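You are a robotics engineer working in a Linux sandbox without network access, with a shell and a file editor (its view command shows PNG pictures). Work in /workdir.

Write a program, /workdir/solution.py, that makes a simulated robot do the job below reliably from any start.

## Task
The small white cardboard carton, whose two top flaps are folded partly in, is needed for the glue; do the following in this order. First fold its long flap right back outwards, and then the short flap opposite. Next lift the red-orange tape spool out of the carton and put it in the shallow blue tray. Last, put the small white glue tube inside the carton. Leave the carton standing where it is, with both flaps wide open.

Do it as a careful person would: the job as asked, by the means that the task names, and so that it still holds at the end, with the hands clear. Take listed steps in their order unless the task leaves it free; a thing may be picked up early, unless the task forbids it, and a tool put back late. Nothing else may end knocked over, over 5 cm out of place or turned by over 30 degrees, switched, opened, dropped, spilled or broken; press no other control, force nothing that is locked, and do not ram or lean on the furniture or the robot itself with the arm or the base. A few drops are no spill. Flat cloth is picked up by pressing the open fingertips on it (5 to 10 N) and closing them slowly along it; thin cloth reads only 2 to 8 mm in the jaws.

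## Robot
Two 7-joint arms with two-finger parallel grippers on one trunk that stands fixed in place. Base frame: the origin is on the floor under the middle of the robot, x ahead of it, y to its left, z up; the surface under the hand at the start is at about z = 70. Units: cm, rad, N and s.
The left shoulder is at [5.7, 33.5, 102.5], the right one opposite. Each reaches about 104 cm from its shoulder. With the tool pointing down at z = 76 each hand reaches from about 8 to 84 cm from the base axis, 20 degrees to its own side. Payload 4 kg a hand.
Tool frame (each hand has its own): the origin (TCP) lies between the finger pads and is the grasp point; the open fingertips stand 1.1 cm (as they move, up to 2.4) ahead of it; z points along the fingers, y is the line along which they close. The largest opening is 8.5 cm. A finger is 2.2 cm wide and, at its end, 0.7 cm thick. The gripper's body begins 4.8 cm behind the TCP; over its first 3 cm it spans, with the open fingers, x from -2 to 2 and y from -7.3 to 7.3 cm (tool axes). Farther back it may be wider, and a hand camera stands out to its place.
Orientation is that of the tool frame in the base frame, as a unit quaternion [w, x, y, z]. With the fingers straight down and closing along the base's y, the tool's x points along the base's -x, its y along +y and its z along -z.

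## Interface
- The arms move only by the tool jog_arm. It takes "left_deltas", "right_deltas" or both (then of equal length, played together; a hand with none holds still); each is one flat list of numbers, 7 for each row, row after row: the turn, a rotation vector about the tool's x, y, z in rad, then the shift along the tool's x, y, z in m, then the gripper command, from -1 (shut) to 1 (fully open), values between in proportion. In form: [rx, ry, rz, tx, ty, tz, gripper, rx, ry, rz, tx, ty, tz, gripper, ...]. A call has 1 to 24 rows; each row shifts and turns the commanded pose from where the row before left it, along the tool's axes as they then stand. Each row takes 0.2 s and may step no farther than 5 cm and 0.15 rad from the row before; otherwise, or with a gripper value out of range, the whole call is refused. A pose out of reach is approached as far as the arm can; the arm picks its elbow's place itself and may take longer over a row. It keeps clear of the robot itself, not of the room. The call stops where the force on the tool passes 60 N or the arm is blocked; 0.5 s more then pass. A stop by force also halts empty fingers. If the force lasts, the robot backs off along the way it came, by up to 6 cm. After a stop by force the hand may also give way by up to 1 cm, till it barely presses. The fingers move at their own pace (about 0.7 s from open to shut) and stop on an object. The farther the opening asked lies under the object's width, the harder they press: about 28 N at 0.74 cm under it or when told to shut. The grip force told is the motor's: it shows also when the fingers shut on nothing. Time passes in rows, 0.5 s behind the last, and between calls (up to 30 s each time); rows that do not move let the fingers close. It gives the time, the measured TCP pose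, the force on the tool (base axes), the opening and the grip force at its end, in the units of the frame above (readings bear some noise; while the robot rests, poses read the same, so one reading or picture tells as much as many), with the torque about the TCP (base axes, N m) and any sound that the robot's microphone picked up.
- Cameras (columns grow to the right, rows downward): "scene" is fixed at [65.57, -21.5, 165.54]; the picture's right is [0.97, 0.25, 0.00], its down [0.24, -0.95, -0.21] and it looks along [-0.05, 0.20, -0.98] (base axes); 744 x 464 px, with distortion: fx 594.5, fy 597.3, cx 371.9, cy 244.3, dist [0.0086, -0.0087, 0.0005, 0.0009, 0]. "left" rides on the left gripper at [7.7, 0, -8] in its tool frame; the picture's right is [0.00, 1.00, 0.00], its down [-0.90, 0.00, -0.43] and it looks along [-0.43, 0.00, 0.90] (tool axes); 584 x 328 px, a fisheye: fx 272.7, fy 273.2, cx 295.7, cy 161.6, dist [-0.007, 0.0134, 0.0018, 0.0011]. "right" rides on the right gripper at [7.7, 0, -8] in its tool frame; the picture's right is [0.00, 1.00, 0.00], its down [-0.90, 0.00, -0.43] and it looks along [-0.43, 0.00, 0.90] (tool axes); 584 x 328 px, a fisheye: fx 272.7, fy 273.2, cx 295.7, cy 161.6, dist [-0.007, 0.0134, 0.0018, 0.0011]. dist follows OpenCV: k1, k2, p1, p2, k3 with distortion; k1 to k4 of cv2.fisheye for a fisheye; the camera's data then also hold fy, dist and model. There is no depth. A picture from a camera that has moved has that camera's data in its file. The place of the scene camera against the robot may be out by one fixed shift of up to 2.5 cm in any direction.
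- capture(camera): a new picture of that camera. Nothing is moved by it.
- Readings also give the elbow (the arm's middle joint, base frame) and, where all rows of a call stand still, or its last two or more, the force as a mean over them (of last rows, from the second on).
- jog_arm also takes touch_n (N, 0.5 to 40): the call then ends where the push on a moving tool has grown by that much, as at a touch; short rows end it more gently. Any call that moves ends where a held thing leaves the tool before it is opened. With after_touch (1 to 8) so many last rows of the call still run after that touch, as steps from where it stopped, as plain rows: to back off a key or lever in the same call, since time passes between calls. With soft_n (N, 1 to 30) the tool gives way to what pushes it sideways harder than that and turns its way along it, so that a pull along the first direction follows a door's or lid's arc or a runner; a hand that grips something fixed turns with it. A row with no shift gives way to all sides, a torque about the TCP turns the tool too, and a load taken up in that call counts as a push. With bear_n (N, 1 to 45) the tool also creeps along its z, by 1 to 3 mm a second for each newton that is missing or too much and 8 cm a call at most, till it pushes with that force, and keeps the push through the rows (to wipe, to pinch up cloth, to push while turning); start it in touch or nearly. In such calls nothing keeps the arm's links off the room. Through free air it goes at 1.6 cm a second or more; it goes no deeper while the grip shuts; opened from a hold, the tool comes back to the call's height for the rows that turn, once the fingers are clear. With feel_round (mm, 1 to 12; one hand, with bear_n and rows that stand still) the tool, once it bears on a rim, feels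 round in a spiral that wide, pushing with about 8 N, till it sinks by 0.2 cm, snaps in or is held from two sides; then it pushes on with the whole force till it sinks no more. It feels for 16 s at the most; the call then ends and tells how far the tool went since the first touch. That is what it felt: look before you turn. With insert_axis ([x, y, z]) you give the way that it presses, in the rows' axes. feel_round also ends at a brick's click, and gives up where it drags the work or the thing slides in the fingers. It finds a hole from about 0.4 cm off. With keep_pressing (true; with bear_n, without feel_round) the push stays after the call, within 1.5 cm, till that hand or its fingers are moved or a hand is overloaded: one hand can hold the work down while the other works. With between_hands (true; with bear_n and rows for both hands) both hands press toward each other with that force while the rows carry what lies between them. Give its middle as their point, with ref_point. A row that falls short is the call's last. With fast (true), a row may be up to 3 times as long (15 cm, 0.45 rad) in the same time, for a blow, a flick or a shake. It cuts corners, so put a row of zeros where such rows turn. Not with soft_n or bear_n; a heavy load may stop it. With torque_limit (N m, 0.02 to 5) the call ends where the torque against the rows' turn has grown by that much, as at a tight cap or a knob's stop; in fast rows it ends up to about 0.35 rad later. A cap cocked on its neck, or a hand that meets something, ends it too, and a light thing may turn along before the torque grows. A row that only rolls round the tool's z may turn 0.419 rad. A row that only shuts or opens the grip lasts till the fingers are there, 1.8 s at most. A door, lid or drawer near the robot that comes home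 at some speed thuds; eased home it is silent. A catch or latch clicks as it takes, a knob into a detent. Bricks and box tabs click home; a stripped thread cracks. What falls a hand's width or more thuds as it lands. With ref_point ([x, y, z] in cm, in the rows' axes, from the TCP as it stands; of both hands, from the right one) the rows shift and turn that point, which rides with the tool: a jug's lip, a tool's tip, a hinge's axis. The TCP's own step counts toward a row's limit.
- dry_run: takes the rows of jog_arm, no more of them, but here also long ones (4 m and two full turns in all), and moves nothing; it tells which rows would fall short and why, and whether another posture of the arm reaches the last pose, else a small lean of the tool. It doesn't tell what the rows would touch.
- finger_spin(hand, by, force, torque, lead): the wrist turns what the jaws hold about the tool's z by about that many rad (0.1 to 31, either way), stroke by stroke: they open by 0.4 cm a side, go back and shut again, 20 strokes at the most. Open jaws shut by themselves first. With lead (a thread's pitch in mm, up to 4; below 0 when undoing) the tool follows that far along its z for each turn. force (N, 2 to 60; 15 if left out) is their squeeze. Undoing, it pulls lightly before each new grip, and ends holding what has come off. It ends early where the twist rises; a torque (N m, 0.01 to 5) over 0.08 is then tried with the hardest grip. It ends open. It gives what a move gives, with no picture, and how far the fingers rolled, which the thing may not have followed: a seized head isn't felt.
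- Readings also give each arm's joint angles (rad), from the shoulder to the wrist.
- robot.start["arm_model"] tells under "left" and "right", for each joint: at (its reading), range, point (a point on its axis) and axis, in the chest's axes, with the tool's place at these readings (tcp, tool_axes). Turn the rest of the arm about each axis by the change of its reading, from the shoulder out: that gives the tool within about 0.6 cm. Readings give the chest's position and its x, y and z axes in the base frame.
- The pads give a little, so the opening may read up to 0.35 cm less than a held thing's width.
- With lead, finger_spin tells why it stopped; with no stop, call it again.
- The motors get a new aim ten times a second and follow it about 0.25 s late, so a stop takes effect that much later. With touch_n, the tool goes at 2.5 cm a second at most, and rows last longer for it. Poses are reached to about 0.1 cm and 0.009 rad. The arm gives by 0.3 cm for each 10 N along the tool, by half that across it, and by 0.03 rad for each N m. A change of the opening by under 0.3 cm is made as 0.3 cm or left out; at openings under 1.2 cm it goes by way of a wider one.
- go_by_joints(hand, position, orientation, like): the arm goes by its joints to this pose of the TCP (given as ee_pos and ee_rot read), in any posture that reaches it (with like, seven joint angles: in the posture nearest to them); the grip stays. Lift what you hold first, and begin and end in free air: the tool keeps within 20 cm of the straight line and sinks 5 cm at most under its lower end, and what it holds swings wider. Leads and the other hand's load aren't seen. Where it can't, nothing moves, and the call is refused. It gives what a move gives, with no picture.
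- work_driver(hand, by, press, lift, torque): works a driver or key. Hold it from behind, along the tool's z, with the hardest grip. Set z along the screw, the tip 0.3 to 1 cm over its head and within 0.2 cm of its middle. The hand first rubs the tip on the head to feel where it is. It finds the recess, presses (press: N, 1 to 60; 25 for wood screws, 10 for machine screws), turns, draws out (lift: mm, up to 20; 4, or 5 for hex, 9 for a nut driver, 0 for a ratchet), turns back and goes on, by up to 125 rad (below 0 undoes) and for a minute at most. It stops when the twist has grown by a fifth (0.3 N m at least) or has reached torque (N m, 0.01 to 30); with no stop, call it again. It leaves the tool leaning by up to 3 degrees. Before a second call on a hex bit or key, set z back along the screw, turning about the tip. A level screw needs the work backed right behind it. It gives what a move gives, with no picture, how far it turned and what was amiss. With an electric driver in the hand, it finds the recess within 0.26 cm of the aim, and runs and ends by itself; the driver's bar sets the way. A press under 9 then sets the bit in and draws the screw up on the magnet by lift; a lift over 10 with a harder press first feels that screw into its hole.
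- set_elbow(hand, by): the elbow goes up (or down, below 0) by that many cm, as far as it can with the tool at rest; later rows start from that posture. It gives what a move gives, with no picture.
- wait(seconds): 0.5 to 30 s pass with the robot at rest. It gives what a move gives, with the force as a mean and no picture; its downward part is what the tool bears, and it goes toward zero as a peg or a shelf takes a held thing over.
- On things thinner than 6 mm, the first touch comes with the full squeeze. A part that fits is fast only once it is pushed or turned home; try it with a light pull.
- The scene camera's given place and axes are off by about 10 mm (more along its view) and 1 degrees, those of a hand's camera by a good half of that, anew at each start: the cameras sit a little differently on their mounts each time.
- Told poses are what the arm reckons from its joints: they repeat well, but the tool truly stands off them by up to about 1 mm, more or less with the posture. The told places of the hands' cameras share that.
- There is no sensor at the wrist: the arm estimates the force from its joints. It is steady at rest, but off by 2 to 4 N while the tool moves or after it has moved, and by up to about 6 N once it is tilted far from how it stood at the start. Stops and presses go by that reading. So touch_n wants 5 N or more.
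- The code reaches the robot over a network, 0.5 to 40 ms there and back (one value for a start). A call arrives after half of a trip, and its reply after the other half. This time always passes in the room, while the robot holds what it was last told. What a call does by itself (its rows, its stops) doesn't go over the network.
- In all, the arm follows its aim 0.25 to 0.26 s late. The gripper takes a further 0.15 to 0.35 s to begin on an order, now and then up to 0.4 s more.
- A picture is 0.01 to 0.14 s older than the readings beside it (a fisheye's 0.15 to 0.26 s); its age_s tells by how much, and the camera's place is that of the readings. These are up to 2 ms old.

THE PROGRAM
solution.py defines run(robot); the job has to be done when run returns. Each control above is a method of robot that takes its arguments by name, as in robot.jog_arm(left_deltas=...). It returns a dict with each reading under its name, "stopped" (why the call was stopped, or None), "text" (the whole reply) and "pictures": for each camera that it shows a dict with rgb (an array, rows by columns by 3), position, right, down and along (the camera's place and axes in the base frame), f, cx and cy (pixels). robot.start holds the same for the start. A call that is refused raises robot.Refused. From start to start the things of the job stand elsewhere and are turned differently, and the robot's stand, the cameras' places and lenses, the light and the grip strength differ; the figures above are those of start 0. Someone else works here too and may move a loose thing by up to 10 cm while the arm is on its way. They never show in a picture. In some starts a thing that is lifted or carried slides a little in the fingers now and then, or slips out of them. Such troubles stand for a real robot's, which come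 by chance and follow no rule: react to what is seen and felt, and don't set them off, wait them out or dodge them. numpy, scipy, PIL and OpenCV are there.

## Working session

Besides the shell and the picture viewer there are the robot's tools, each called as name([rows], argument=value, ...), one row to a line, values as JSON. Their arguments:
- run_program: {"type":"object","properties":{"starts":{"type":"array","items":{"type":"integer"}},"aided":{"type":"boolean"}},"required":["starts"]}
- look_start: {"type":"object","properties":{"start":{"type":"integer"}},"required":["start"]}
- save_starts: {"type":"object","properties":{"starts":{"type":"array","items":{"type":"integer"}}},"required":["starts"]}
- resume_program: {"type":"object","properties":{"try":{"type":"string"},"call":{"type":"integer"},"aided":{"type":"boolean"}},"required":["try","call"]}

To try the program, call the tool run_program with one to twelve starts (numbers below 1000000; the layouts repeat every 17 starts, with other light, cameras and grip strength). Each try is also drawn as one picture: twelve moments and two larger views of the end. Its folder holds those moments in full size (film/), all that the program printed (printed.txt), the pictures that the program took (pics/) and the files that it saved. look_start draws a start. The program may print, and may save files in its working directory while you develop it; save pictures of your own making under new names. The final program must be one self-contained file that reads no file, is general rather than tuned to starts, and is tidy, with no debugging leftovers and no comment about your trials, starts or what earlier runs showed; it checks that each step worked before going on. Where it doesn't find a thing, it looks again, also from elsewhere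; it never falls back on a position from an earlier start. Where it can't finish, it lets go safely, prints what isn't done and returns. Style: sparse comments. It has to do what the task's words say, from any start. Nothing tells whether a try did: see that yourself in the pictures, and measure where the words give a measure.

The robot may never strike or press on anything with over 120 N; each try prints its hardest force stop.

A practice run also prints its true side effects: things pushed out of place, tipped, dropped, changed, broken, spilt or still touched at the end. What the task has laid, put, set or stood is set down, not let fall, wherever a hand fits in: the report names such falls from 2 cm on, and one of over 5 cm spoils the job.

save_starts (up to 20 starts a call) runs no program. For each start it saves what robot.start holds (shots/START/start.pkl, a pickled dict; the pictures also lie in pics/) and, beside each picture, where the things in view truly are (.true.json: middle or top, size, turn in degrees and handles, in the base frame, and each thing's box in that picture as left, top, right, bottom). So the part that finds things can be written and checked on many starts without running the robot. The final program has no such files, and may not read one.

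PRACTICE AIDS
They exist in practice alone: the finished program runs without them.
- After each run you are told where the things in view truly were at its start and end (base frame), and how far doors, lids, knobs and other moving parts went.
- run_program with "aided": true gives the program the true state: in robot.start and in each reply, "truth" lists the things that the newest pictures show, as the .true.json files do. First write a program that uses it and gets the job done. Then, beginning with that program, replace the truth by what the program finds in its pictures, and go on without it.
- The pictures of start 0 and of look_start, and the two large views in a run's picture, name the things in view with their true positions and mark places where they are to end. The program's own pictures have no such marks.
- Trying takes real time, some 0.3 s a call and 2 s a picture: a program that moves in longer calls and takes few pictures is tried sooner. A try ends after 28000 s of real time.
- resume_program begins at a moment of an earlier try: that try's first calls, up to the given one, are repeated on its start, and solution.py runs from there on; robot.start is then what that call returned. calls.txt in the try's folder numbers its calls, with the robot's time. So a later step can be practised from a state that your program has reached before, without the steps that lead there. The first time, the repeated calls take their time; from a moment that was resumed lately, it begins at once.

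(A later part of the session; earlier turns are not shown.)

```bash
cd /workdir && cat mk.sh && wc -l src/* && cat src/10_geom* src/20_view*
```

```text
#!/bin/sh
cd /workdir
if [ "$1" = final ]; then cat src/*.py > solution.py; else cat src/*.py dev/wrap.py "$@" > solution.py; fi
python3 -c "exec(open('solution.py').read())" && wc -l solution.py
  127 src/10_geom.py
  140 src/20_view.py
  181 src/30_things.py
  121 src/40_find.py
  151 src/50_hand.py
   71 src/55_plans.py
  417 src/60_job.py
 1208 total
"""Open the carton's flaps, move the tape spool to the blue tray, lay the glue tube in the carton.

Lengths are in cm and angles in rad. Things are found with the hand cameras, whose
mounts are first calibrated on the fingers that they see.
"""
from copy import copy
from dataclasses import dataclass, field, replace
from functools import cached_property, partial
from itertools import chain

import cv2
import numpy as np
from scipy import ndimage
from scipy.spatial.transform import Rotation

rad = np.radians
X, Y, UP = np.eye(3)
DOWN = np.diag([-1., 1., -1.])
TABLE = 70.0
AREA = (35, 100), (-70, 70)

SHOULDER = {'left': np.array([6., 33., 102.5]), 'right': np.array([6., -33., 102.5])}
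HAND_LENGTH = 30.95
STRETCH = 73.3
WIDE = 8.5
CRUISE = 18.0
POSTS = (72, 22), (72, -22), (60, 2), (80, -2), (56, 45), (56, -45), (76, 42), (76, -42)
FINGER_EDGES = [((-1.1, 0.05, -3.4), (-1.1, 0.05, -0.7), 27), ((-0.6, 0.047, 0), (0.6, 0.047, 0), 15),
                ((1.0, 0.1, -0.185), (1.0, 0.52, -0.18), 14), ((0.7, 1.393, -1.3), (0.7, 1.393, -3.1), 18),
                ((1.3, 2.35, -4.66), (1.3, 2.65, -4.66), 10), ((1.3, 3.084, -5.2), (1.3, 2.962, -6.2), 12)]

BOX_L, BOX_W, BOX_H = 7.64, 5.1, 4.15
FLAP_NAME, FLAP_SIDE, FLAP_LENGTH = ('long flap', 'short flap'), (1, -1), (6.25, 4.02)
FLAP_TAPER = 0.03, 0.43
FOLDED_IN, FOLDED_OUT, WIDE_OPEN = rad(125), rad(4), rad(16)
MOUTH = 3.62, 2.39, 4.12
SPOOL_R, HOLE_R, SPOOL_H, FLANGE = 2.25, 1.2, 2.6, 0.27
LEANING, ON_EDGE = rad(14), rad(62)
TRAY_L, TRAY_W, TRAY_H = 19.0, 13.0, 2.4
TUBE_L, TUBE_W = 6.2, 1.2
TUBE_STATIONS = -3.1, -2.2, -1., 1.5, 1.7, 2.2, 2.3, 3.1
TUBE_RADII = (0.7, 0.62, 0.61, 0.6, 0.33, 0.33, 0.19, 0.12), (0.08, 0.33, 0.54, 0.6, 0.33, 0.33, 0.19, 0.12)
CAN_H = 14.0
CARRY = BOX_H + 1.25
STRAY = 14.0
GAIN = {'white': 1.3, 'light': 4., 'orange': 3.}


class Failed(Exception):
    pass


def wrap(a):
    return (a + np.pi) % (2 * np.pi) - np.pi


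def unit(v):
    return v / np.linalg.norm(v, axis=-1, keepdims=True)


def turn(v):
    return Rotation.from_rotvec(v).as_matrix()


def heading(a):
    return np.array([np.cos(a), np.sin(a), 0.])


def azimuth(v):
    return np.arctan2(v[1], v[0])


def flat(v):
    return np.array([v[0], v[1], 0.])


def at_height(p, h):
    return np.array([p[0], p[1], TABLE + h])


def tool(yaw, lean=(0, 0, 0)):
    return turn(lean) @ turn(yaw * UP) @ DOWN


def yaw_and_lean(R):
    axis = np.cross(-UP, R[:, 2])
    s = np.linalg.norm(axis)
    lean = axis / s * np.arctan2(s, -R[2, 2]) if s > 1e-9 else np.zeros(3)
    return azimuth((turn(-lean) @ R @ DOWN)[:, 0]), lean


def lean_sine(R):
    return np.hypot(*R[:2, 2])


def apart(p, q):
    return np.linalg.norm((p - q)[..., :2], axis=-1)


def tip_ahead(opening):
    """How far the fingertips stand ahead of the TCP."""
    return np.sqrt(5.75 ** 2 - (opening / 2 - 0.65) ** 2) - 3.37


def lattice(*axes):
    return np.stack(np.meshgrid(*axes, indexing='ij'), -1)


def along_edge(a, b, count, margin=0.3):
    """Rows of (point, direction) on a straight edge."""
    a, b = np.asarray(a, float), np.asarray(b, float)
    length = np.linalg.norm(b - a)
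    s = np.linspace(margin, length - margin, count)[:, None]
    d = (b - a) / length
    return np.hstack([a + s * d, 0 * s + d])


def finger_parts(opening):
    """Corner points of the convex parts of both fingers, in the tool frame."""
    h, t = opening / 2, tip_ahead(opening)
    knee = np.array([6.2, -8.7]) if opening > 7 else np.array([5.6, -7.0])
    outlines = [(1.1, [(h, t), (h + .65, t), (h, t - 3.8), (h + .65, t - 3.8)]),
                (0.7, [(h + .6, t - .6), (h + 1.35, t - .7), (h + 1.35, t - 4), (h + .6, t - 4)]),
                (1.4, [(h, t - 4), (h + 1.3, t - 3.8), (h + 3.0, t - 4.5), knee + (1.2, 0),
                       (0.7, -8), (max(h - 1.8, 0), t - 6)])]
    return [np.array([(x, s * y, z) for y, z in outline for x in (-half, half)])
            for half, outline in outlines for s in (1, -1)]


class View:
    """A hand camera's picture, with the tool pose at which it was taken."""

    def __init__(self, picture, tcp, R, opening, held=None):
        self.tcp, self.R, self.opening, self.held = tcp, R, opening, held
        self.focal = np.array([picture['f'], picture.get('fy', picture['f'])])
        self.centre = np.array([picture['cx'], picture['cy']])
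        self.dist = np.asarray(picture['dist'], float)[:4]
        axes = np.array([picture[k] for k in ('right', 'down', 'along')], float).T
        self.told = np.r_[R.T @ (picture['position'] - tcp), Rotation.from_matrix(R.T @ axes).as_rotvec()]
        self.mount = self.told

        rgb = cv2.GaussianBlur(np.asarray(picture['rgb'], np.float32), (0, 0), 0.7) + 2
        grey, coolness = rgb.mean(2), rgb[..., 2] / rgb[..., 0]
        self.lens = ndimage.binary_erosion(cv2.blur(grey, (5, 5)) > 6, iterations=4)
        bright = grey > np.median(grey[self.lens])
        table = bright & (coolness < 1.13 * np.percentile(coolness[bright], 20))
        r, g, b = np.moveaxis(rgb / np.median(rgb[table], 0), -1, 0)
        self.light = (r + g + b) / 3
        self.blue = (b > 1.65 * r) & (g > 1.15 * r)
        white = np.where(self.blue, 0, cv2.GaussianBlur(b - r, (0, 0), 0.7).clip(-0.2, 0.5) / 0.1)
        fringe = ndimage.binary_dilation(self.blue, iterations=4)
        self.white = np.where(fringe, ndimage.grey_opening(white, size=6), white)
        self.orange = np.maximum(r - 1.25 * g, 0)

    @property
    def eye(self):
        return self.tcp + self.R @ self.mount[:3]

    def from_tool(self, points, mount=None):
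        mount = self.mount if mount is None else mount
        c = (points - mount[:3]) @ turn(mount[3:])
        r = np.hypot(c[..., 0], c[..., 1]) + 1e-12
        t = np.arctan2(r, c[..., 2])
        bent = t * np.polyval([*self.dist[::-1], 1], np.minimum(t, 1.4) ** 2)
        return c[..., :2] * (bent / r)[..., None] * self.focal + self.centre

    def project(self, points):
        return self.from_tool((points - self.tcp) @ self.R)

    def cover(self, tool_points):
        pairs = (tool_points[:, None] + tool_points[None]).reshape(-1, 3) / 2
        hull = cv2.convexHull(np.clip(self.from_tool(pairs), -2000, 2000).astype(np.int32))
        return cv2.fillConvexPoly(np.zeros(self.light.shape, np.uint8), hull, 1) > 0

    def unhidden(self, parts):
        hidden = ndimage.binary_dilation(np.any([self.cover(p) for p in parts], 0), iterations=4)
        return (self.lens & ~hidden).astype(np.float32)

    @cached_property
    def clear(self):
        """Where neither the gripper nor its load hides the room."""
        return self.unhidden(finger_parts(self.opening) + ([] if self.held is None else [self.held]))

    def without(self, faces):
        """The same view, with these faces in the room counted as hiding it."""
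        view = copy(self)
        view.clear = self.clear * self.unhidden([(face - self.tcp) @ self.R for face in faces])
        return view

    def from_above(self, image, height, cell):
        """The image laid out on a level plane over the table, zero where it isn't seen."""
        grid = lattice(np.arange(*AREA[0], cell), np.arange(*AREA[1], cell), [TABLE + height])[:, :, 0]
        return grid, sample(image * self.clear, self.project(grid))


def sample(image, uv):
    return ndimage.map_coordinates(image.astype(np.float32, copy=False), [uv[..., 1], uv[..., 0]], order=1)


def pixels_and_normals(project, edges):
    uv = project(edges[..., :3])
    t = unit(project(edges[..., :3] + 0.02 * edges[..., 3:]) - uv + 1e-9)
    return uv, np.stack([-t[..., 1], t[..., 0]], -1)


def nearest_rise(image, uv, normal, span):
    """The strongest rise near each pixel along its normal: how far off, and how high."""
    s = np.arange(-span - 3, span + 3.01, 0.5)
    profile = sample(image, uv[:, None] + s[:, None] * normal[:, None])
    slope = np.maximum(8 * ndimage.gaussian_filter1d(profile, 1.4, axis=1, order=1), 0)
    peak = (slope >= np.roll(slope, 1, 1)) & (slope >= np.roll(slope, -1, 1)) & (abs(s) <= span)
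    k = np.argmax(peak * np.sqrt(slope) * np.exp(-0.5 * (s / span) ** 2), 1).clip(1, len(s) - 2)
    a, b, c = (slope[np.arange(len(k)), k + d] for d in (-1, 0, 1))
    return s[k] + 0.25 * np.clip((a - c) / np.minimum(a - 2 * b + c, -1e-9), -1, 1), b * peak.any(1)


def refine(model, guess, sigma, spans):
    """Fit parameters with a zero-mean prior, so that the model's edges lie on rises in the pictures.

    model(params) lists (image, pixels, normals, weights).
    """
    params, free = np.array(guess, float), np.flatnonzero(sigma)
    stiff = np.asarray(sigma, float)[free] ** -2

    def pixels(p):
        return np.vstack([part[1] for part in model(p)])
    for span in spans:
        parts = model(params)
        uv, normal, seen = (np.concatenate([part[k] for part in parts]) for k in (1, 2, 3))
        miss, height = np.hstack([nearest_rise(*part[:3], span) for part in parts])
        weight = seen * np.minimum(height, 1) ** 2
        J = np.stack([np.sum((pixels(params + 1e-3 * e) - uv) * normal, 1) for e in np.eye(len(params))[free]], 1) * 1e3
        step = np.zeros(len(free))
        for _ in range(8):
            w = weight / (1 + ((miss - J @ step) / (0.25 * span)) ** 2)
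            step = np.linalg.solve(J.T * w @ J + np.diag(stiff), J.T * w @ miss - stiff * params[free])
        params[free] += step
    return params


def finger_edges(opening):
    """Outline edges of the open fingers, directed so that their normals point out of them."""
    h, t = opening / 2, tip_ahead(opening)
    edges = []
    for side in (1, -1):
        for a, b, count in FINGER_EDGES:
            a, b = ([x, side * (h + y), t + z] for x, y, z in ((b, a) if side > 0 else (a, b)))
            edges.append(along_edge(a, b, count, 0))
    return np.vstack(edges)


def calibrate(views):
    """The camera's place on the tool that puts the fingers where the pictures show them."""
    told = views[0].told
    pairs = [(v, finger_edges(v.opening)) for v in views]
    shifts = lattice(*[np.arange(-1.65, 1.66, 0.15)] * 3).reshape(-1, 3)
    score = 0
    for v, edges in pairs[-2:]:
        uv, normal = pixels_and_normals(lambda p: v.from_tool(p - shifts[:, None], told), edges[None, ::3])
        dim = np.log(cv2.GaussianBlur(v.light, (0, 0), 1.5).clip(0.15, 0.8))
        score += (sample(dim, uv + 3 * normal) - sample(dim, uv - 3 * normal)).clip(-0.7, 0.7).mean(1)

    def model(change):
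        return [(v.light / 0.25, *pixels_and_normals(lambda p: v.from_tool(p, told + change), e), np.ones(len(e)))
                for v, e in pairs]
    guess = np.r_[shifts[np.argmax(score)], 0, 0, 0]
    return told + refine(model, guess, [0.5] * 3 + [0.008] * 3, (7, 4, 2.5, 2, 2))
```

```bash
cd /workdir && cat src/30_things* src/40_find*
```

```text
@dataclass
class Thing:
    """A pose; p is the middle of a spool or tube, and of the underside of a carton or tray."""
    p: np.ndarray
    R: np.ndarray
    flaps: np.ndarray = field(default_factory=lambda: np.zeros(2))
    match: float = 0.

    @property
    def axis(self):
        return self.R[:, 0]

    @property
    def across(self):
        return self.R[:, 1]

    @property
    def yaw(self):
        return azimuth(self.axis)

    @property
    def tilt(self):
        return np.arccos(min(abs(self.R[2, 2]), 1))

    def world(self, points):
        return self.p + np.asarray(points) @ self.R.T

    def local(self, points):
        return (points - self.p) @ self.R

    def nudged(self, d):
        return Thing(self.world(d[:3]), self.R @ turn(d[3:6]), self.flaps + d[6:])


def flap_direction(k, angle):
    return np.array([0, FLAP_SIDE[k] * np.cos(angle), np.sin(angle)])


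def rectangle(half_x, half_y, z):
    return np.array([(half_x, half_y, z), (-half_x, half_y, z), (-half_x, -half_y, z), (half_x, -half_y, z)])


def carton_faces(carton):
    """The corners of the floor, the four walls and the two flaps."""
    low, high = (rectangle(BOX_L / 2, BOX_W / 2, z) for z in (0, BOX_H))
    faces = [low] + [[low[k - 1], low[k], high[k], high[k - 1]] for k in range(4)]
    for k in (0, 1):
        a, b = high[2 * k:2 * k + 2]
        reach, taper = FLAP_LENGTH[k] * flap_direction(k, carton.flaps[k]), FLAP_TAPER[k] * unit(b - a)
        faces.append([a, b, b + reach - taper, a + reach + taper])
    return np.array(faces)


def first_hit(faces, eye, points):
    """Where the rays from the eye through the points first meet a face, as a share of the way."""
    corners, rays = faces - eye, points - eye
    sides = np.einsum('nk,fck->nfc', rays, np.cross(corners, np.roll(corners, -1, 1)))
    normal = np.cross(faces[:, 1] - faces[:, 0], faces[:, 3] - faces[:, 0])
    t = np.sum(corners[:, 0] * normal, 1) / (rays @ normal.T + 1e-9)
    return np.where((t > 0) & (np.all(sides >= 0, 2) | np.all(sides <= 0, 2)), t, np.inf).min(1)


def border(corners, count=12):
    return np.vstack([along_edge(a, b, count) for a, b in zip(corners, np.roll(corners, -1, 0))])


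def carton_outline(carton, eye):
    """(channel, edges, seen) for the silhouette and for the inner rim."""
    faces = carton_faces(carton)
    edges = np.vstack([border(face) for face in faces[1:]])
    points = edges[:, :3]
    side = 0.2 * unit(np.cross(points - eye, edges[:, 3:]))
    inward = 1. * np.isfinite(first_hit(faces, eye, points + side)) - np.isfinite(first_hit(faces, eye, points - side))
    edges[:, 3:] *= inward[:, None]
    rim = border(rectangle(*MOUTH))
    open_above = np.minimum(first_hit(faces, eye, rim[:, :3]), first_hit(faces, eye, rim[:, :3] * (0.85, 0.8, 1))) > 0.995
    return [('white', edges, (inward != 0) & (first_hit(faces, eye, points) > 0.99)), ('light', rim, open_above)]


def circle(radius, z, sense):
    out = np.array([heading(a) for a in np.arange(0, 2 * np.pi, np.pi / 18)])
    return np.hstack([radius * out + z * UP, sense * np.cross(out, UP)])


def spool_outline(spool, eye):
    """The upper flange of a spool that lies flat; the spool's z is its axis."""
    edges = np.vstack([circle(SPOOL_R, SPOOL_H / 2, 1), circle(HOLE_R, SPOOL_H / 2, -1)])
    return [('orange', edges, np.ones(len(edges), bool))]


def tilted_spool_outline(spool, eye):
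    """The upper parts of both flanges."""
    rims = circle(SPOOL_R, 0, 1)[:, :3]
    front, edges, seen = unit(rims) @ eye > SPOOL_R + 0.3 * abs(eye[2]), [], []
    back = unit(rims) @ eye < SPOOL_R
    for end in (1, -1):
        faced = end * eye[2] > SPOOL_H / 2
        edges.append(circle(SPOOL_R, end * SPOOL_H / 2, end if faced else -end))
        edges.append(circle(SPOOL_R, end * (SPOOL_H / 2 - FLANGE), end))
        seen += [back if faced else front, front]
    edges = np.vstack(edges)
    return [('orange', edges, np.hstack(seen) & (spool.world(edges[:, :3])[:, 2] > spool.p[2] + 0.4))]


def tube_outline(tube, eye, roll):
    """The tube's x runs from the crimp to the nozzle; roll is the crimp's turn out of the level."""
    side, crimp = unit(np.cross(X, -eye)), np.array([0, np.cos(roll), np.sin(roll)])
    facing = crimp @ side
    x = np.r_[np.linspace(-2.8, 1.2, 9), 1.8, 2.0, 2.35, 2.5, 2.65, 2.8, 2.95]
    wide, thin = (np.interp(x, TUBE_STATIONS, radii) for radii in TUBE_RADII)
    spine, out = np.outer(x, X), np.outer(np.hypot(wide * facing, thin * np.sqrt(1.001 - facing ** 2)), side)
    edges = [np.hstack([spine + s * out, 0 * spine + s * X]) for s in (1, -1)]
    edges += [along_edge(x * X + (y + 0.04) * side, x * X + (y - 0.04) * side, count, 0)
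              for x, y, count in ((3.12, 0, 4), (1.57, 0.46, 2), (1.57, -0.46, 2))]
    half = np.copysign(0.5, facing) * crimp
    edges = np.vstack(edges + [along_edge(-3.17 * X - half, -3.17 * X + half, 6, 0)])
    return [('white', edges, (edges[:, 0] > -3) | (abs(facing) > 0.5))]


def seen_edges(view, thing, outline):
    parts = []
    for channel, edges, visible in outline(thing, thing.local(view.eye)):
        uv, normal = pixels_and_normals(lambda p: view.project(thing.world(p)), edges)
        parts.append((getattr(view, channel) * GAIN[channel], uv, normal, visible * (sample(view.clear, uv) > 0.9)))
    return parts


def agreement(view, thing, outline):
    """The share of the outline that the picture shows, where at least two thirds should be in sight."""
    matched = seen = 0
    for image, uv, normal, weight in seen_edges(view, thing, outline):
        miss, height = nearest_rise(image, uv, normal, 3)
        matched += np.sum(weight * (abs(miss) < 1.6) * np.clip(2 * height - 0.4, 0, 1))
        seen += weight.sum()
    visible = sum(part[2].sum() for part in outline(thing, thing.local(view.eye)))
    return matched / max(seen, 0.66 * visible, 1)


def fit(views, thing, outline, sigma, spans=(8, 5, 3, 2, 2)):
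    """sigma: how far the thing may be off along and about its own axes, and at its two flaps."""
    def model(d):
        return [part for v in views for part in seen_edges(v, thing.nudged(d), outline)]
    thing = thing.nudged(refine(model, np.zeros(8), sigma, spans))
    return replace(thing, match=np.mean([agreement(v, thing, outline) for v in views]))


def best_shift(view, thing, outline, reach, cell):
    """The level shift at which the outline's first part best parts inside from outside, and its score."""
    channel, edges, seen = outline(thing, thing.local(view.eye))[0]
    shifts = lattice(*[np.arange(-reach, reach + 0.01, cell)] * 2, [0]).reshape(-1, 3)
    edges = edges[seen][::1 + seen.sum() // 60]
    normal = pixels_and_normals(lambda p: view.project(thing.world(p)), edges)[1]
    uv = view.project(thing.world(edges[:, :3]) + shifts[:, None])
    gap = 0.8 * cell * view.focal[0] / np.linalg.norm(view.eye - thing.p) * normal
    image = getattr(view, channel)
    rise = (sample(image, uv + gap) - sample(image, uv - gap)).clip(-1, 1.5) * sample(view.clear, uv)
    score = rise.mean(1)
    return score.max(), replace(thing, p=thing.p + shifts[np.argmax(score)])


def rectangles(grid, image, length, width, margin, count, pool, near, within):
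    """The places and turns at which a rectangle stands out most from what is beside it."""
    cell = grid[1, 0, 0] - grid[0, 0, 0]
    n = int((np.hypot(length, width) / 2 + 2 * margin) / cell) + 1
    offsets = lattice(*[np.arange(-n, n + 1) * cell] * 2, [0])[:, :, 0]
    yaws, scores = rad(np.arange(0, 180, 7.5)), []
    for yaw in yaws:
        u, v = offsets @ heading(yaw), offsets @ heading(yaw + np.pi / 2)
        along, across = abs(u) < length / 2, abs(v) < width / 2
        zones = [along & across] + [inside & (abs(s * w - half - 0.7 * margin) < margin / 2) for s in (1, -1)
                                    for w, half, inside in ((u, length / 2, across), (v, width / 2, along))]
        means = [cv2.filter2D(image, -1, np.float32(z / z.sum()), borderType=cv2.BORDER_CONSTANT) for z in zones]
        scores.append(means[0] - pool(means[1:], 0))
    best, found = np.where(apart(grid, near) < within, np.max(scores, 0), -np.inf), []
    for _ in range(count):
        i, j = np.unravel_index(np.argmax(best), best.shape)
        found.append(Thing(grid[i, j], turn(yaws[np.argmax([s[i, j] for s in scores])] * UP), match=best[i, j]))
        best[apart(grid, grid[i, j]) < 0.7 * length] = -np.inf
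    return found


def find_tray(view):
    grid, blue = view.from_above(2. * view.blue - 1, 0.75 * TRAY_H, 0.5)
    tray = rectangles(grid, blue, TRAY_L, TRAY_W, 2., 1, np.mean, view.tcp, 60)[0]
    inside = np.all(abs(tray.local(grid)[..., :2]) < (TRAY_L / 2 - 1, TRAY_W / 2 - 1), -1)
    seen = blue[inside][abs(blue[inside]) > 0.9]
    if len(seen) > 0.3 * inside.sum() and np.mean(seen > 0) > 0.7:
        return replace(tray, p=at_height(tray.p, 0), match=len(seen) / inside.sum())


def fit_carton(view, carton):
    return fit([view], carton, carton_outline, [1, 1, 0, 0, 0, 0.1, 0.05, 0.05])


def with_best_flaps(view, carton):
    """Each flap at the angle whose outline the picture shows best."""
    def score(c):
        return sum(np.sum(seen * ((sample(image, uv + 2.5 * n) - sample(image, uv - 2.5 * n)).clip(0, 1) - 0.6))
                   for image, uv, n, seen in seen_edges(view, c, carton_outline))
    for k in (0, 1):
        options = [np.where(np.arange(2) == k, a, carton.flaps) for a in rad(np.arange(0, 176, 4))]
        carton = max((replace(carton, flaps=f) for f in options), key=score)
    return carton


def find_carton(view, flaps, near=None, any_way=False):
    """The best fit for the carton with flaps at about these angles; tried first where it was last seen."""
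    def settled(carton, reach, cell):
        return fit_carton(view, best_shift(view, carton, carton_outline, reach, cell)[1])

    def best():
        return max(found, key=lambda c: c.match * (apart(c.p, middle) < within))
    found, yaws = [], rad(np.arange(0, 360, 10))
    middle, within = (view.tcp, 38) if near is None else (near.p, STRAY)
    if not any_way:
        found, yaws = [settled(replace(near, flaps=flaps), 1.5, 0.5)], near.yaw + rad(np.arange(-70, 71, 10))
        if best().match < 0.85:
            found.append(fit_carton(view, with_best_flaps(view, best())))
    if any_way or best().match < 0.8:
        across = BOX_W + np.maximum(np.cos(flaps), 0) @ FLAP_LENGTH
        grid, white = view.from_above((view.white * (view.light > 0.5)).clip(-0.5, 2), BOX_H, 0.5)
        for spot in rectangles(grid, white, max(0.8 * across, BOX_L), BOX_L, 2., 3, np.mean, middle, within + 3):
            turns = [Thing(at_height(spot.p, 0), turn(a * UP), flaps) for a in yaws]
            ranked = sorted((best_shift(view, c, carton_outline, 5.6, 0.7) for c in turns), key=lambda e: -e[0])
            found += [settled(c, 0.7, 0.35) for _, c in ranked[:4]]
            if best().match > 0.8:
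                break
        if any_way:
            found.append(settled(replace(best(), R=turn(np.pi * UP) @ best().R), 2., 0.4))
        if best().match < 0.85:
            found.append(fit_carton(view, with_best_flaps(view, best())))
    return replace(best(), match=best().match * (apart(best().p, middle) < within))


def fit_tube(view, spot, yaw, roll):
    slope, outline = (0.57 - 0.65 * np.sin(roll)) / 4.6, partial(tube_outline, roll=roll)
    turns = [Thing(at_height(spot, 0.57 - 1.5 * slope), turn((yaw + a) * UP) @ turn(-slope * Y))
             for a in rad(np.arange(-15, 16, 5))]
    tube = max((best_shift(view, t, outline, 1.65, 0.15) for t in turns), key=lambda e: e[0])[1]
    return fit([view], tube, outline, [0.4, 0.2, 0, 0, 0, 0.08, 0, 0], (4, 3, 2))


def find_tubes(view, near, within):
    """Tubes, the likeliest first; a match counts only as far as there is plain table round it."""
    grid, white = view.from_above(view.white.clip(-1.5, 1.5), 0.5, 0.25)
    found = []
    for spot in rectangles(grid, white, TUBE_L - 1.2, TUBE_W - 0.2, 1., 4, np.max, near, within):
        ways = [fit_tube(view, spot.p, spot.yaw + a, roll) for a in (0, np.pi) for roll in rad([0, 55, 90, 125])]
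        tube = max(ways, key=lambda t: t.match)
        ring = view.project(tube.world(border(rectangle(TUBE_L / 2 + 0.8, TUBE_W / 2 + 0.7, 0))[:, :3]))
        tint = sample(view.white, ring[sample(view.clear, ring) > 0.9])
        plain = np.sum(abs(tint - np.median(np.r_[tint, 0]).clip(-0.8, 0.4)) < 1.1) / max(len(tint), 0.6 * len(ring))
        found.append(replace(tube, match=tube.match * plain ** 2))
        if found[-1].match > 0.85:
            break
    return sorted(found, key=lambda t: -t.match)


def tube_inside(view, carton):
    """Whether a bright, yellowish ridge runs along the carton's floor."""
    uv = view.project(carton.world(lattice(np.arange(-2.6, 2.61, 0.1), np.arange(-2.3, 2.31, 0.1), [0.6])[:, :, 0]))
    light = sample(view.light, uv).clip(0.05)
    floor = cv2.GaussianBlur(np.log(light) - sample(view.white, uv) / light / 8, (0, 0), 1.5)
    ridge = floor[:, 7:-7] - np.maximum(floor[:, :-14], floor[:, 14:])
    return np.percentile(ridge.max(1), 70) > 0.12


def resting_spool(p, axis):
    height = SPOOL_R * np.hypot(*axis[:2]) + SPOOL_H / 2 * abs(axis[2])
    level = heading(azimuth(axis) + np.pi / 2)
    return Thing(at_height(p, height + 0.1), np.array([level, np.cross(axis, level), axis]).T)


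def find_spool(view, near, within, can, least=0.55):
    """The spool, flat or else at any tilt, no farther than `within` from a place."""
    def best(spot, axes, outline, sigma):
        ranked = sorted((best_shift(view, resting_spool(spot, a), outline, 2.4, 0.2) for a in axes), key=lambda e: -e[0])
        return max((fit([view], s, outline, sigma, (5, 3, 2, 2)) for _, s in ranked[:5]), key=lambda s: s.match)
    grid, orange = view.from_above(view.orange.clip(0, 0.5), SPOOL_H, 0.25)
    orange = cv2.GaussianBlur(orange, (0, 0), 6) * (apart(grid, near) < within)
    tilts = [UP * np.cos(t) + heading(a) * np.sin(t) for t in rad([25, 45, 67, 90]) for a in rad(np.arange(0, 360, 20))]
    for _ in range(6):
        if orange.max() < 0.005:
            return None
        spot = grid[np.unravel_index(np.argmax(orange), orange.shape)]
        orange[apart(grid, spot) < 5] = 0
        sight = np.linspace(spot, view.eye, 30)
        if np.any(apart(sight[sight[:, 2] < TABLE + CAN_H, None], can) < 4):
            continue
        level = best(spot, [UP], spool_outline, [1, 1, 0.05, 0, 0, 0, 0, 0])
        tilted = best(spot, tilts, tilted_spool_outline, [1, 0.2, 0.2, 0.3, 0.3, 0, 0, 0])
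        spool = level if level.match > max(tilted.match - 0.3, least) else tilted
        if spool.match > least:
            return spool


def find_can(view):
    """Points over the table where the top of the red can may be."""
    grid, red = view.from_above(view.orange > 0.1, CAN_H / 2, 1.)
    return grid[(red > 0.5) & (cv2.blur(red, (5, 5)) > 0.17)] + CAN_H / 2 * UP
```

```bash
cd /workdir && cat src/50_hand* src/55_plans*
```

```text
class Hand:
    def __init__(self, robot, side):
        self.robot, self.side = robot, side
        self.shoulder = SHOULDER[side]
        self.sign = 1 if side == 'left' else -1
        self.read(robot.start)
        self.opening = min(self.width, WIDE)
        self.load = None
        self.mount = None
        self.finger_views = []

    def read(self, reply):
        w, x, y, z = reply[self.side + '_ee_rot']
        self.p = np.array(reply[self.side + '_ee_pos'], float)
        self.R = Rotation.from_quat([x, y, z, w]).as_matrix()
        self.width = reply[self.side + '_grip_width']
        self.roll = reply[self.side + '_joint angles'][6]
        self.stopped = reply.get('stopped')

    @property
    def yaw(self):
        return yaw_and_lean(self.R)[0]

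    @property
    def holding(self):
        return self.width > self.opening + 0.25

    def facing(self, p, direction):
        """The yaw that lays the tool's x along a line through p, the camera away from the shoulder."""
        return azimuth(direction * np.copysign(1, direction @ (self.shoulder - p)))

    def stretch(self, p, R):
        return np.linalg.norm(p - HAND_LENGTH * R[:, 2] - self.shoulder, axis=-1).max()

    def leaned(self, points, R, ahead=0., axis=None, limit=STRETCH - 1):
        """R, leaned just so far that the tool's point `ahead` of the TCP reaches all the points."""
        towards = np.cross(unit(flat(np.reshape(points, (-1, 3)).mean(0) - self.shoulder)), UP)
        axis = towards if axis is None else axis * np.copysign(1, axis @ towards)
        options = [turn(a * axis) @ R for a in rad(np.arange(0, 55, 0.5))]
        needs = np.array([self.stretch(points - ahead * Q[:, 2], Q) for Q in options])
        return options[np.argmin(np.maximum(needs, limit))]

    def jog(self, rows, **options):
        grip = 2 * self.opening / WIDE - 1
        deltas = [float(v) for row in rows for v in (*row, grip)]
        self.read(self.robot.jog_arm(**{self.side + '_deltas': deltas}, **options))

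    def follow(self, poses, step=4., **options):
        """Pass through the poses on straight lines; tells whether the last one was reached."""
        rows, aims, p, R = [], [], self.p, self.R
        for q, Q in poses:
            spin = Rotation.from_matrix(R.T @ Q).as_rotvec()
            n = int(max(np.linalg.norm(q - p) / step, np.linalg.norm(spin) / 0.14)) + 1
            for k in range(n):
                rows.append([*spin / n, *(q - p) @ R @ turn(spin * k / n) / n / 100])
                aims.append((p + (q - p) * (k + 1) / n, R @ turn(spin * (k + 1) / n)))
            p, R = q, Q
        for k in range(0, len(rows), 24):
            self.jog(rows[k:k + 24], **options)
            p, R = aims[k:k + 24][-1]
            twist = Rotation.from_matrix(self.R.T @ R).magnitude()
            if self.stopped or np.linalg.norm(self.p - p) > 0.8 or twist > 0.06:
                return False
        return True

    def go(self, p, R=None, step=4., **options):
        return self.follow([(p, self.R if R is None else R)], step, **options)

    def settle(self, p, R):
        for _ in range(3):
            if np.linalg.norm(self.p - p) < 0.07 and Rotation.from_matrix(self.R.T @ R).magnitude() < 0.01:
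                return True
            self.go(p, R, step=1.)
        return np.linalg.norm(self.p - p) < 0.2

    def glide(self, p, R, step=4.):
        """A straight move in free air that turns the way the last joint allows and leans as the reach needs."""
        (yaw, lean), (new_yaw, new_lean) = yaw_and_lean(self.R), yaw_and_lean(R)
        forearm = azimuth(p - HAND_LENGTH * R[:, 2] - self.shoulder) - self.sign * 0.2
        change = wrap(new_yaw - yaw)
        change += 2 * np.pi * np.round((wrap(new_yaw - forearm - np.pi) + self.sign * self.roll - change) / (2 * np.pi))
        n = int(max(np.linalg.norm(p - self.p) / step, (abs(change) + np.linalg.norm(new_lean - lean)) / 0.13)) + 1
        poses = [(self.p + (p - self.p) * t, tool(yaw + change * t, lean + (new_lean - lean) * t))
                 for t in np.arange(1, n) / n]
        return self.follow([(q, self.leaned(q, Q, limit=STRETCH)) for q, Q in poses] + [(p, R)], step + 0.1)

    def travel(self, p, R):
        """Go with an empty hand over whatever stands on the table."""
        if np.linalg.norm(flat(p - self.p)) > 8 or abs(wrap(yaw_and_lean(R)[0] - self.yaw)) > 0.6:
            for q, Q in ((self.p, self.R), (p, R)):
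                if q[2] < TABLE + CRUISE - 1:
                    above = at_height(q, CRUISE)
                    self.glide(above, self.leaned(above, Q))
        if not (self.glide(p, R) or self.glide(p, R) or self.by_joints(p, R)):
            raise Failed(f'the {self.side} hand cannot get to {np.round(p)}')

    def by_joints(self, p, R):
        above = at_height(p, max(p[2] - TABLE, CRUISE + 6))
        x, y, z, w = Rotation.from_matrix(self.leaned(above, R)).as_quat()
        self.rise(CRUISE + 6)
        try:
            self.read(self.robot.go_by_joints(hand=self.side, position=above.tolist(), orientation=[w, x, y, z]))
        except self.robot.Refused:
            return False
        return self.glide(p, R)

    def rise(self, height):
        above = at_height(self.p, max(height, self.p[2] - TABLE))
        return self.go(above, self.leaned(above, self.R, limit=STRETCH), step=3.)

    def grip(self, opening):
        self.opening = float(np.clip(opening, 0, WIDE))
        self.jog([[0] * 6])

    def press(self, p, step=0.3):
        """Move slowly to p, unless something is touched first."""
        return self.go(p, step=step, touch_n=6)

    def poke(self, places, yaw, **options):
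        """Lower the shut fingertips towards the first place, then move them as the others lie from it."""
        R = self.leaned(np.array(places), tool(yaw), tip_ahead(0))
        start = places[0] - tip_ahead(0) * R[:, 2]
        self.opening = 0.
        self.travel(at_height(start, 9.5), R)
        self.press(start)
        for place in places[1:]:
            self.go(self.p + place - places[0], step=0.5, **options)
        self.rise(11)

    def look(self):
        self.read(self.robot.wait(seconds=0.5))
        picture = self.robot.capture(camera=self.side)['pictures'][self.side]
        view = View(picture, self.p, self.R, min(self.width, WIDE), self.load)
        if self.width > WIDE - 0.15 and len(self.finger_views) < 5:
            self.finger_views.append(view)
            self.mount = calibrate(self.finger_views)
        view.mount = view.told if self.mount is None else self.mount
        return view

    def look_at(self, target, yaw, distance):
        R = self.leaned(target, tool(yaw), distance)
        self.opening = WIDE
        self.travel(target - distance * R[:, 2], R)
        return self.look()

    def park(self):
        home = np.array([42., 42. * self.sign, TABLE + 28])
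        if np.linalg.norm(self.p - home) > 2:
            self.travel(home, tool(self.sign * np.pi / 2))


def fold_path(hand, carton, k):
    """The tool's turn, and the places by which the shut fingertips sweep a flap outwards."""
    out, length = FLAP_SIDE[k] * carton.across, FLAP_LENGTH[k]
    hinge = carton.p + out * BOX_W / 2 + UP * BOX_H
    tip, depth = tip_ahead(0), 0.55 + 0.11 * length
    R = hand.leaned(hinge + length * np.array([out, UP, 0.8 * UP - 0.8 * out]), tool(hand.facing(carton.p, out)), tip)
    corners = lattice([-1.1, 1.1], [-0.62, 0.62], [tip]).reshape(-1, 3) @ R.T
    finger = unit(R[:, 2] - carton.axis * (R[:, 2] @ carton.axis))
    path = []
    for a in np.linspace(carton.flaps[k], FOLDED_OUT, 18):
        radial, normal = out * np.cos(a) + UP * np.sin(a), out * np.sin(a) - UP * np.cos(a)
        if finger @ normal > 0:
            p = hinge + (length - depth) * radial - corners[np.argmax(corners @ normal)]
        else:
            p = hinge + length * radial + depth * finger - corners[np.argmax(corners @ out)]
        path.append(p - carton.axis * ((p + tip * R[:, 2] - hinge) @ carton.axis))
    return R, [path[0] - 0.7 * out] + path


def astride_spool(hand, carton, lean=0.):
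    """The tool's turn for the gaps between the spool and the carton's end walls, and the arm's stretch there."""
    R, tip = tool(hand.facing(carton.p, carton.across)) @ turn(lean * Y), carton.p + 1.5 * UP
    R = hand.leaned(tip, R, tip_ahead(4.5), R[:, 1], STRETCH)
    return R, hand.stretch(tip - tip_ahead(4.5) * R[:, 2], R)


def clearance(obstacles, tip, R, opening):
    """How far the obstacles stay from the gripper and its camera as they come down along the tool's z."""
    x, y, z = ((obstacles - tip) @ R).T
    half_width = np.interp(-z, [3.8, 4, 6.5, 7], [1.1, 1.4, 1.4, 2])
    half_span = opening / 2 + np.interp(-z, [0, 0.6, 3.8, 4.5, 7], [0.65, 1.35, 1.35, 3, 5])
    gripper = np.max([abs(x) - half_width, abs(y) - half_span, z], 0)
    camera = np.max([abs(x - 6) - 6, abs(y) - 4, z + 7], 0)
    return min(gripper.min(), camera.min())


def best_grasp(hand, obstacles, options, opening):
    """Of (tip, R, cost) options, the one with room round it and with the least lean."""
    def cost(option):
        tip, R, extra = option
        room = min(clearance(obstacles, tip, R, opening), 0.7)
        return extra + lean_sine(R) + 2 * abs(R[2, 1]) - room
    reached = [(tip, hand.leaned(tip, R, tip_ahead(opening), limit=STRETCH - 0.3), extra) for tip, R, extra in options]
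    return min(reached, key=cost)[:2]


def spool_grasps(hand, spool):
    """The width of the spool in the jaws, and the ways to take it: round the tape, or on edge by its faces."""
    if spool.tilt < LEANING:
        towards = azimuth(hand.shoulder - spool.p)
        return 4.3, [(spool.p - 0.2 * UP, tool(towards + a), 0.1 * abs(a)) for a in rad(np.arange(-90, 90, 10))]
    level = np.cross(spool.R[:, 2], UP)
    width, height, along = (SPOOL_H, 0.9, level) if spool.tilt > ON_EDGE else (4.3, -0.2, np.cross(level, UP))
    R = tool(hand.facing(spool.p, along))
    return width, [(spool.p + height * UP, R @ turn(a * Y), 0.) for a in rad(np.arange(0, 31, 5))]


def tube_grasps(tube, yaw, cost=0.):
    return [(at_height(tube.world(shift * X), 0.2 + abs(roll)), tool(yaw) @ turn(roll * X), cost + 0.25 * abs(shift))
            for shift in np.arange(-1.2, 1.21, 0.4) for roll in rad([0, -6, 6, -12, 12])]


def way_in(carton, hand, start):
    """Places that lead from start to over the carton by its near end, over neither flap."""
    x, y, _ = carton.local(start)
    end = np.copysign(BOX_L / 2 + 3.5, carton.local(hand.shoulder)[0])
    reach = BOX_W / 2 + np.array(FLAP_LENGTH) + 2.5
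    corner = [carton.world([end, np.clip(y, -reach[1], reach[0]), 0])] if x / end < 1 else []
    return corner + [carton.world([end, 0, 0])]
```

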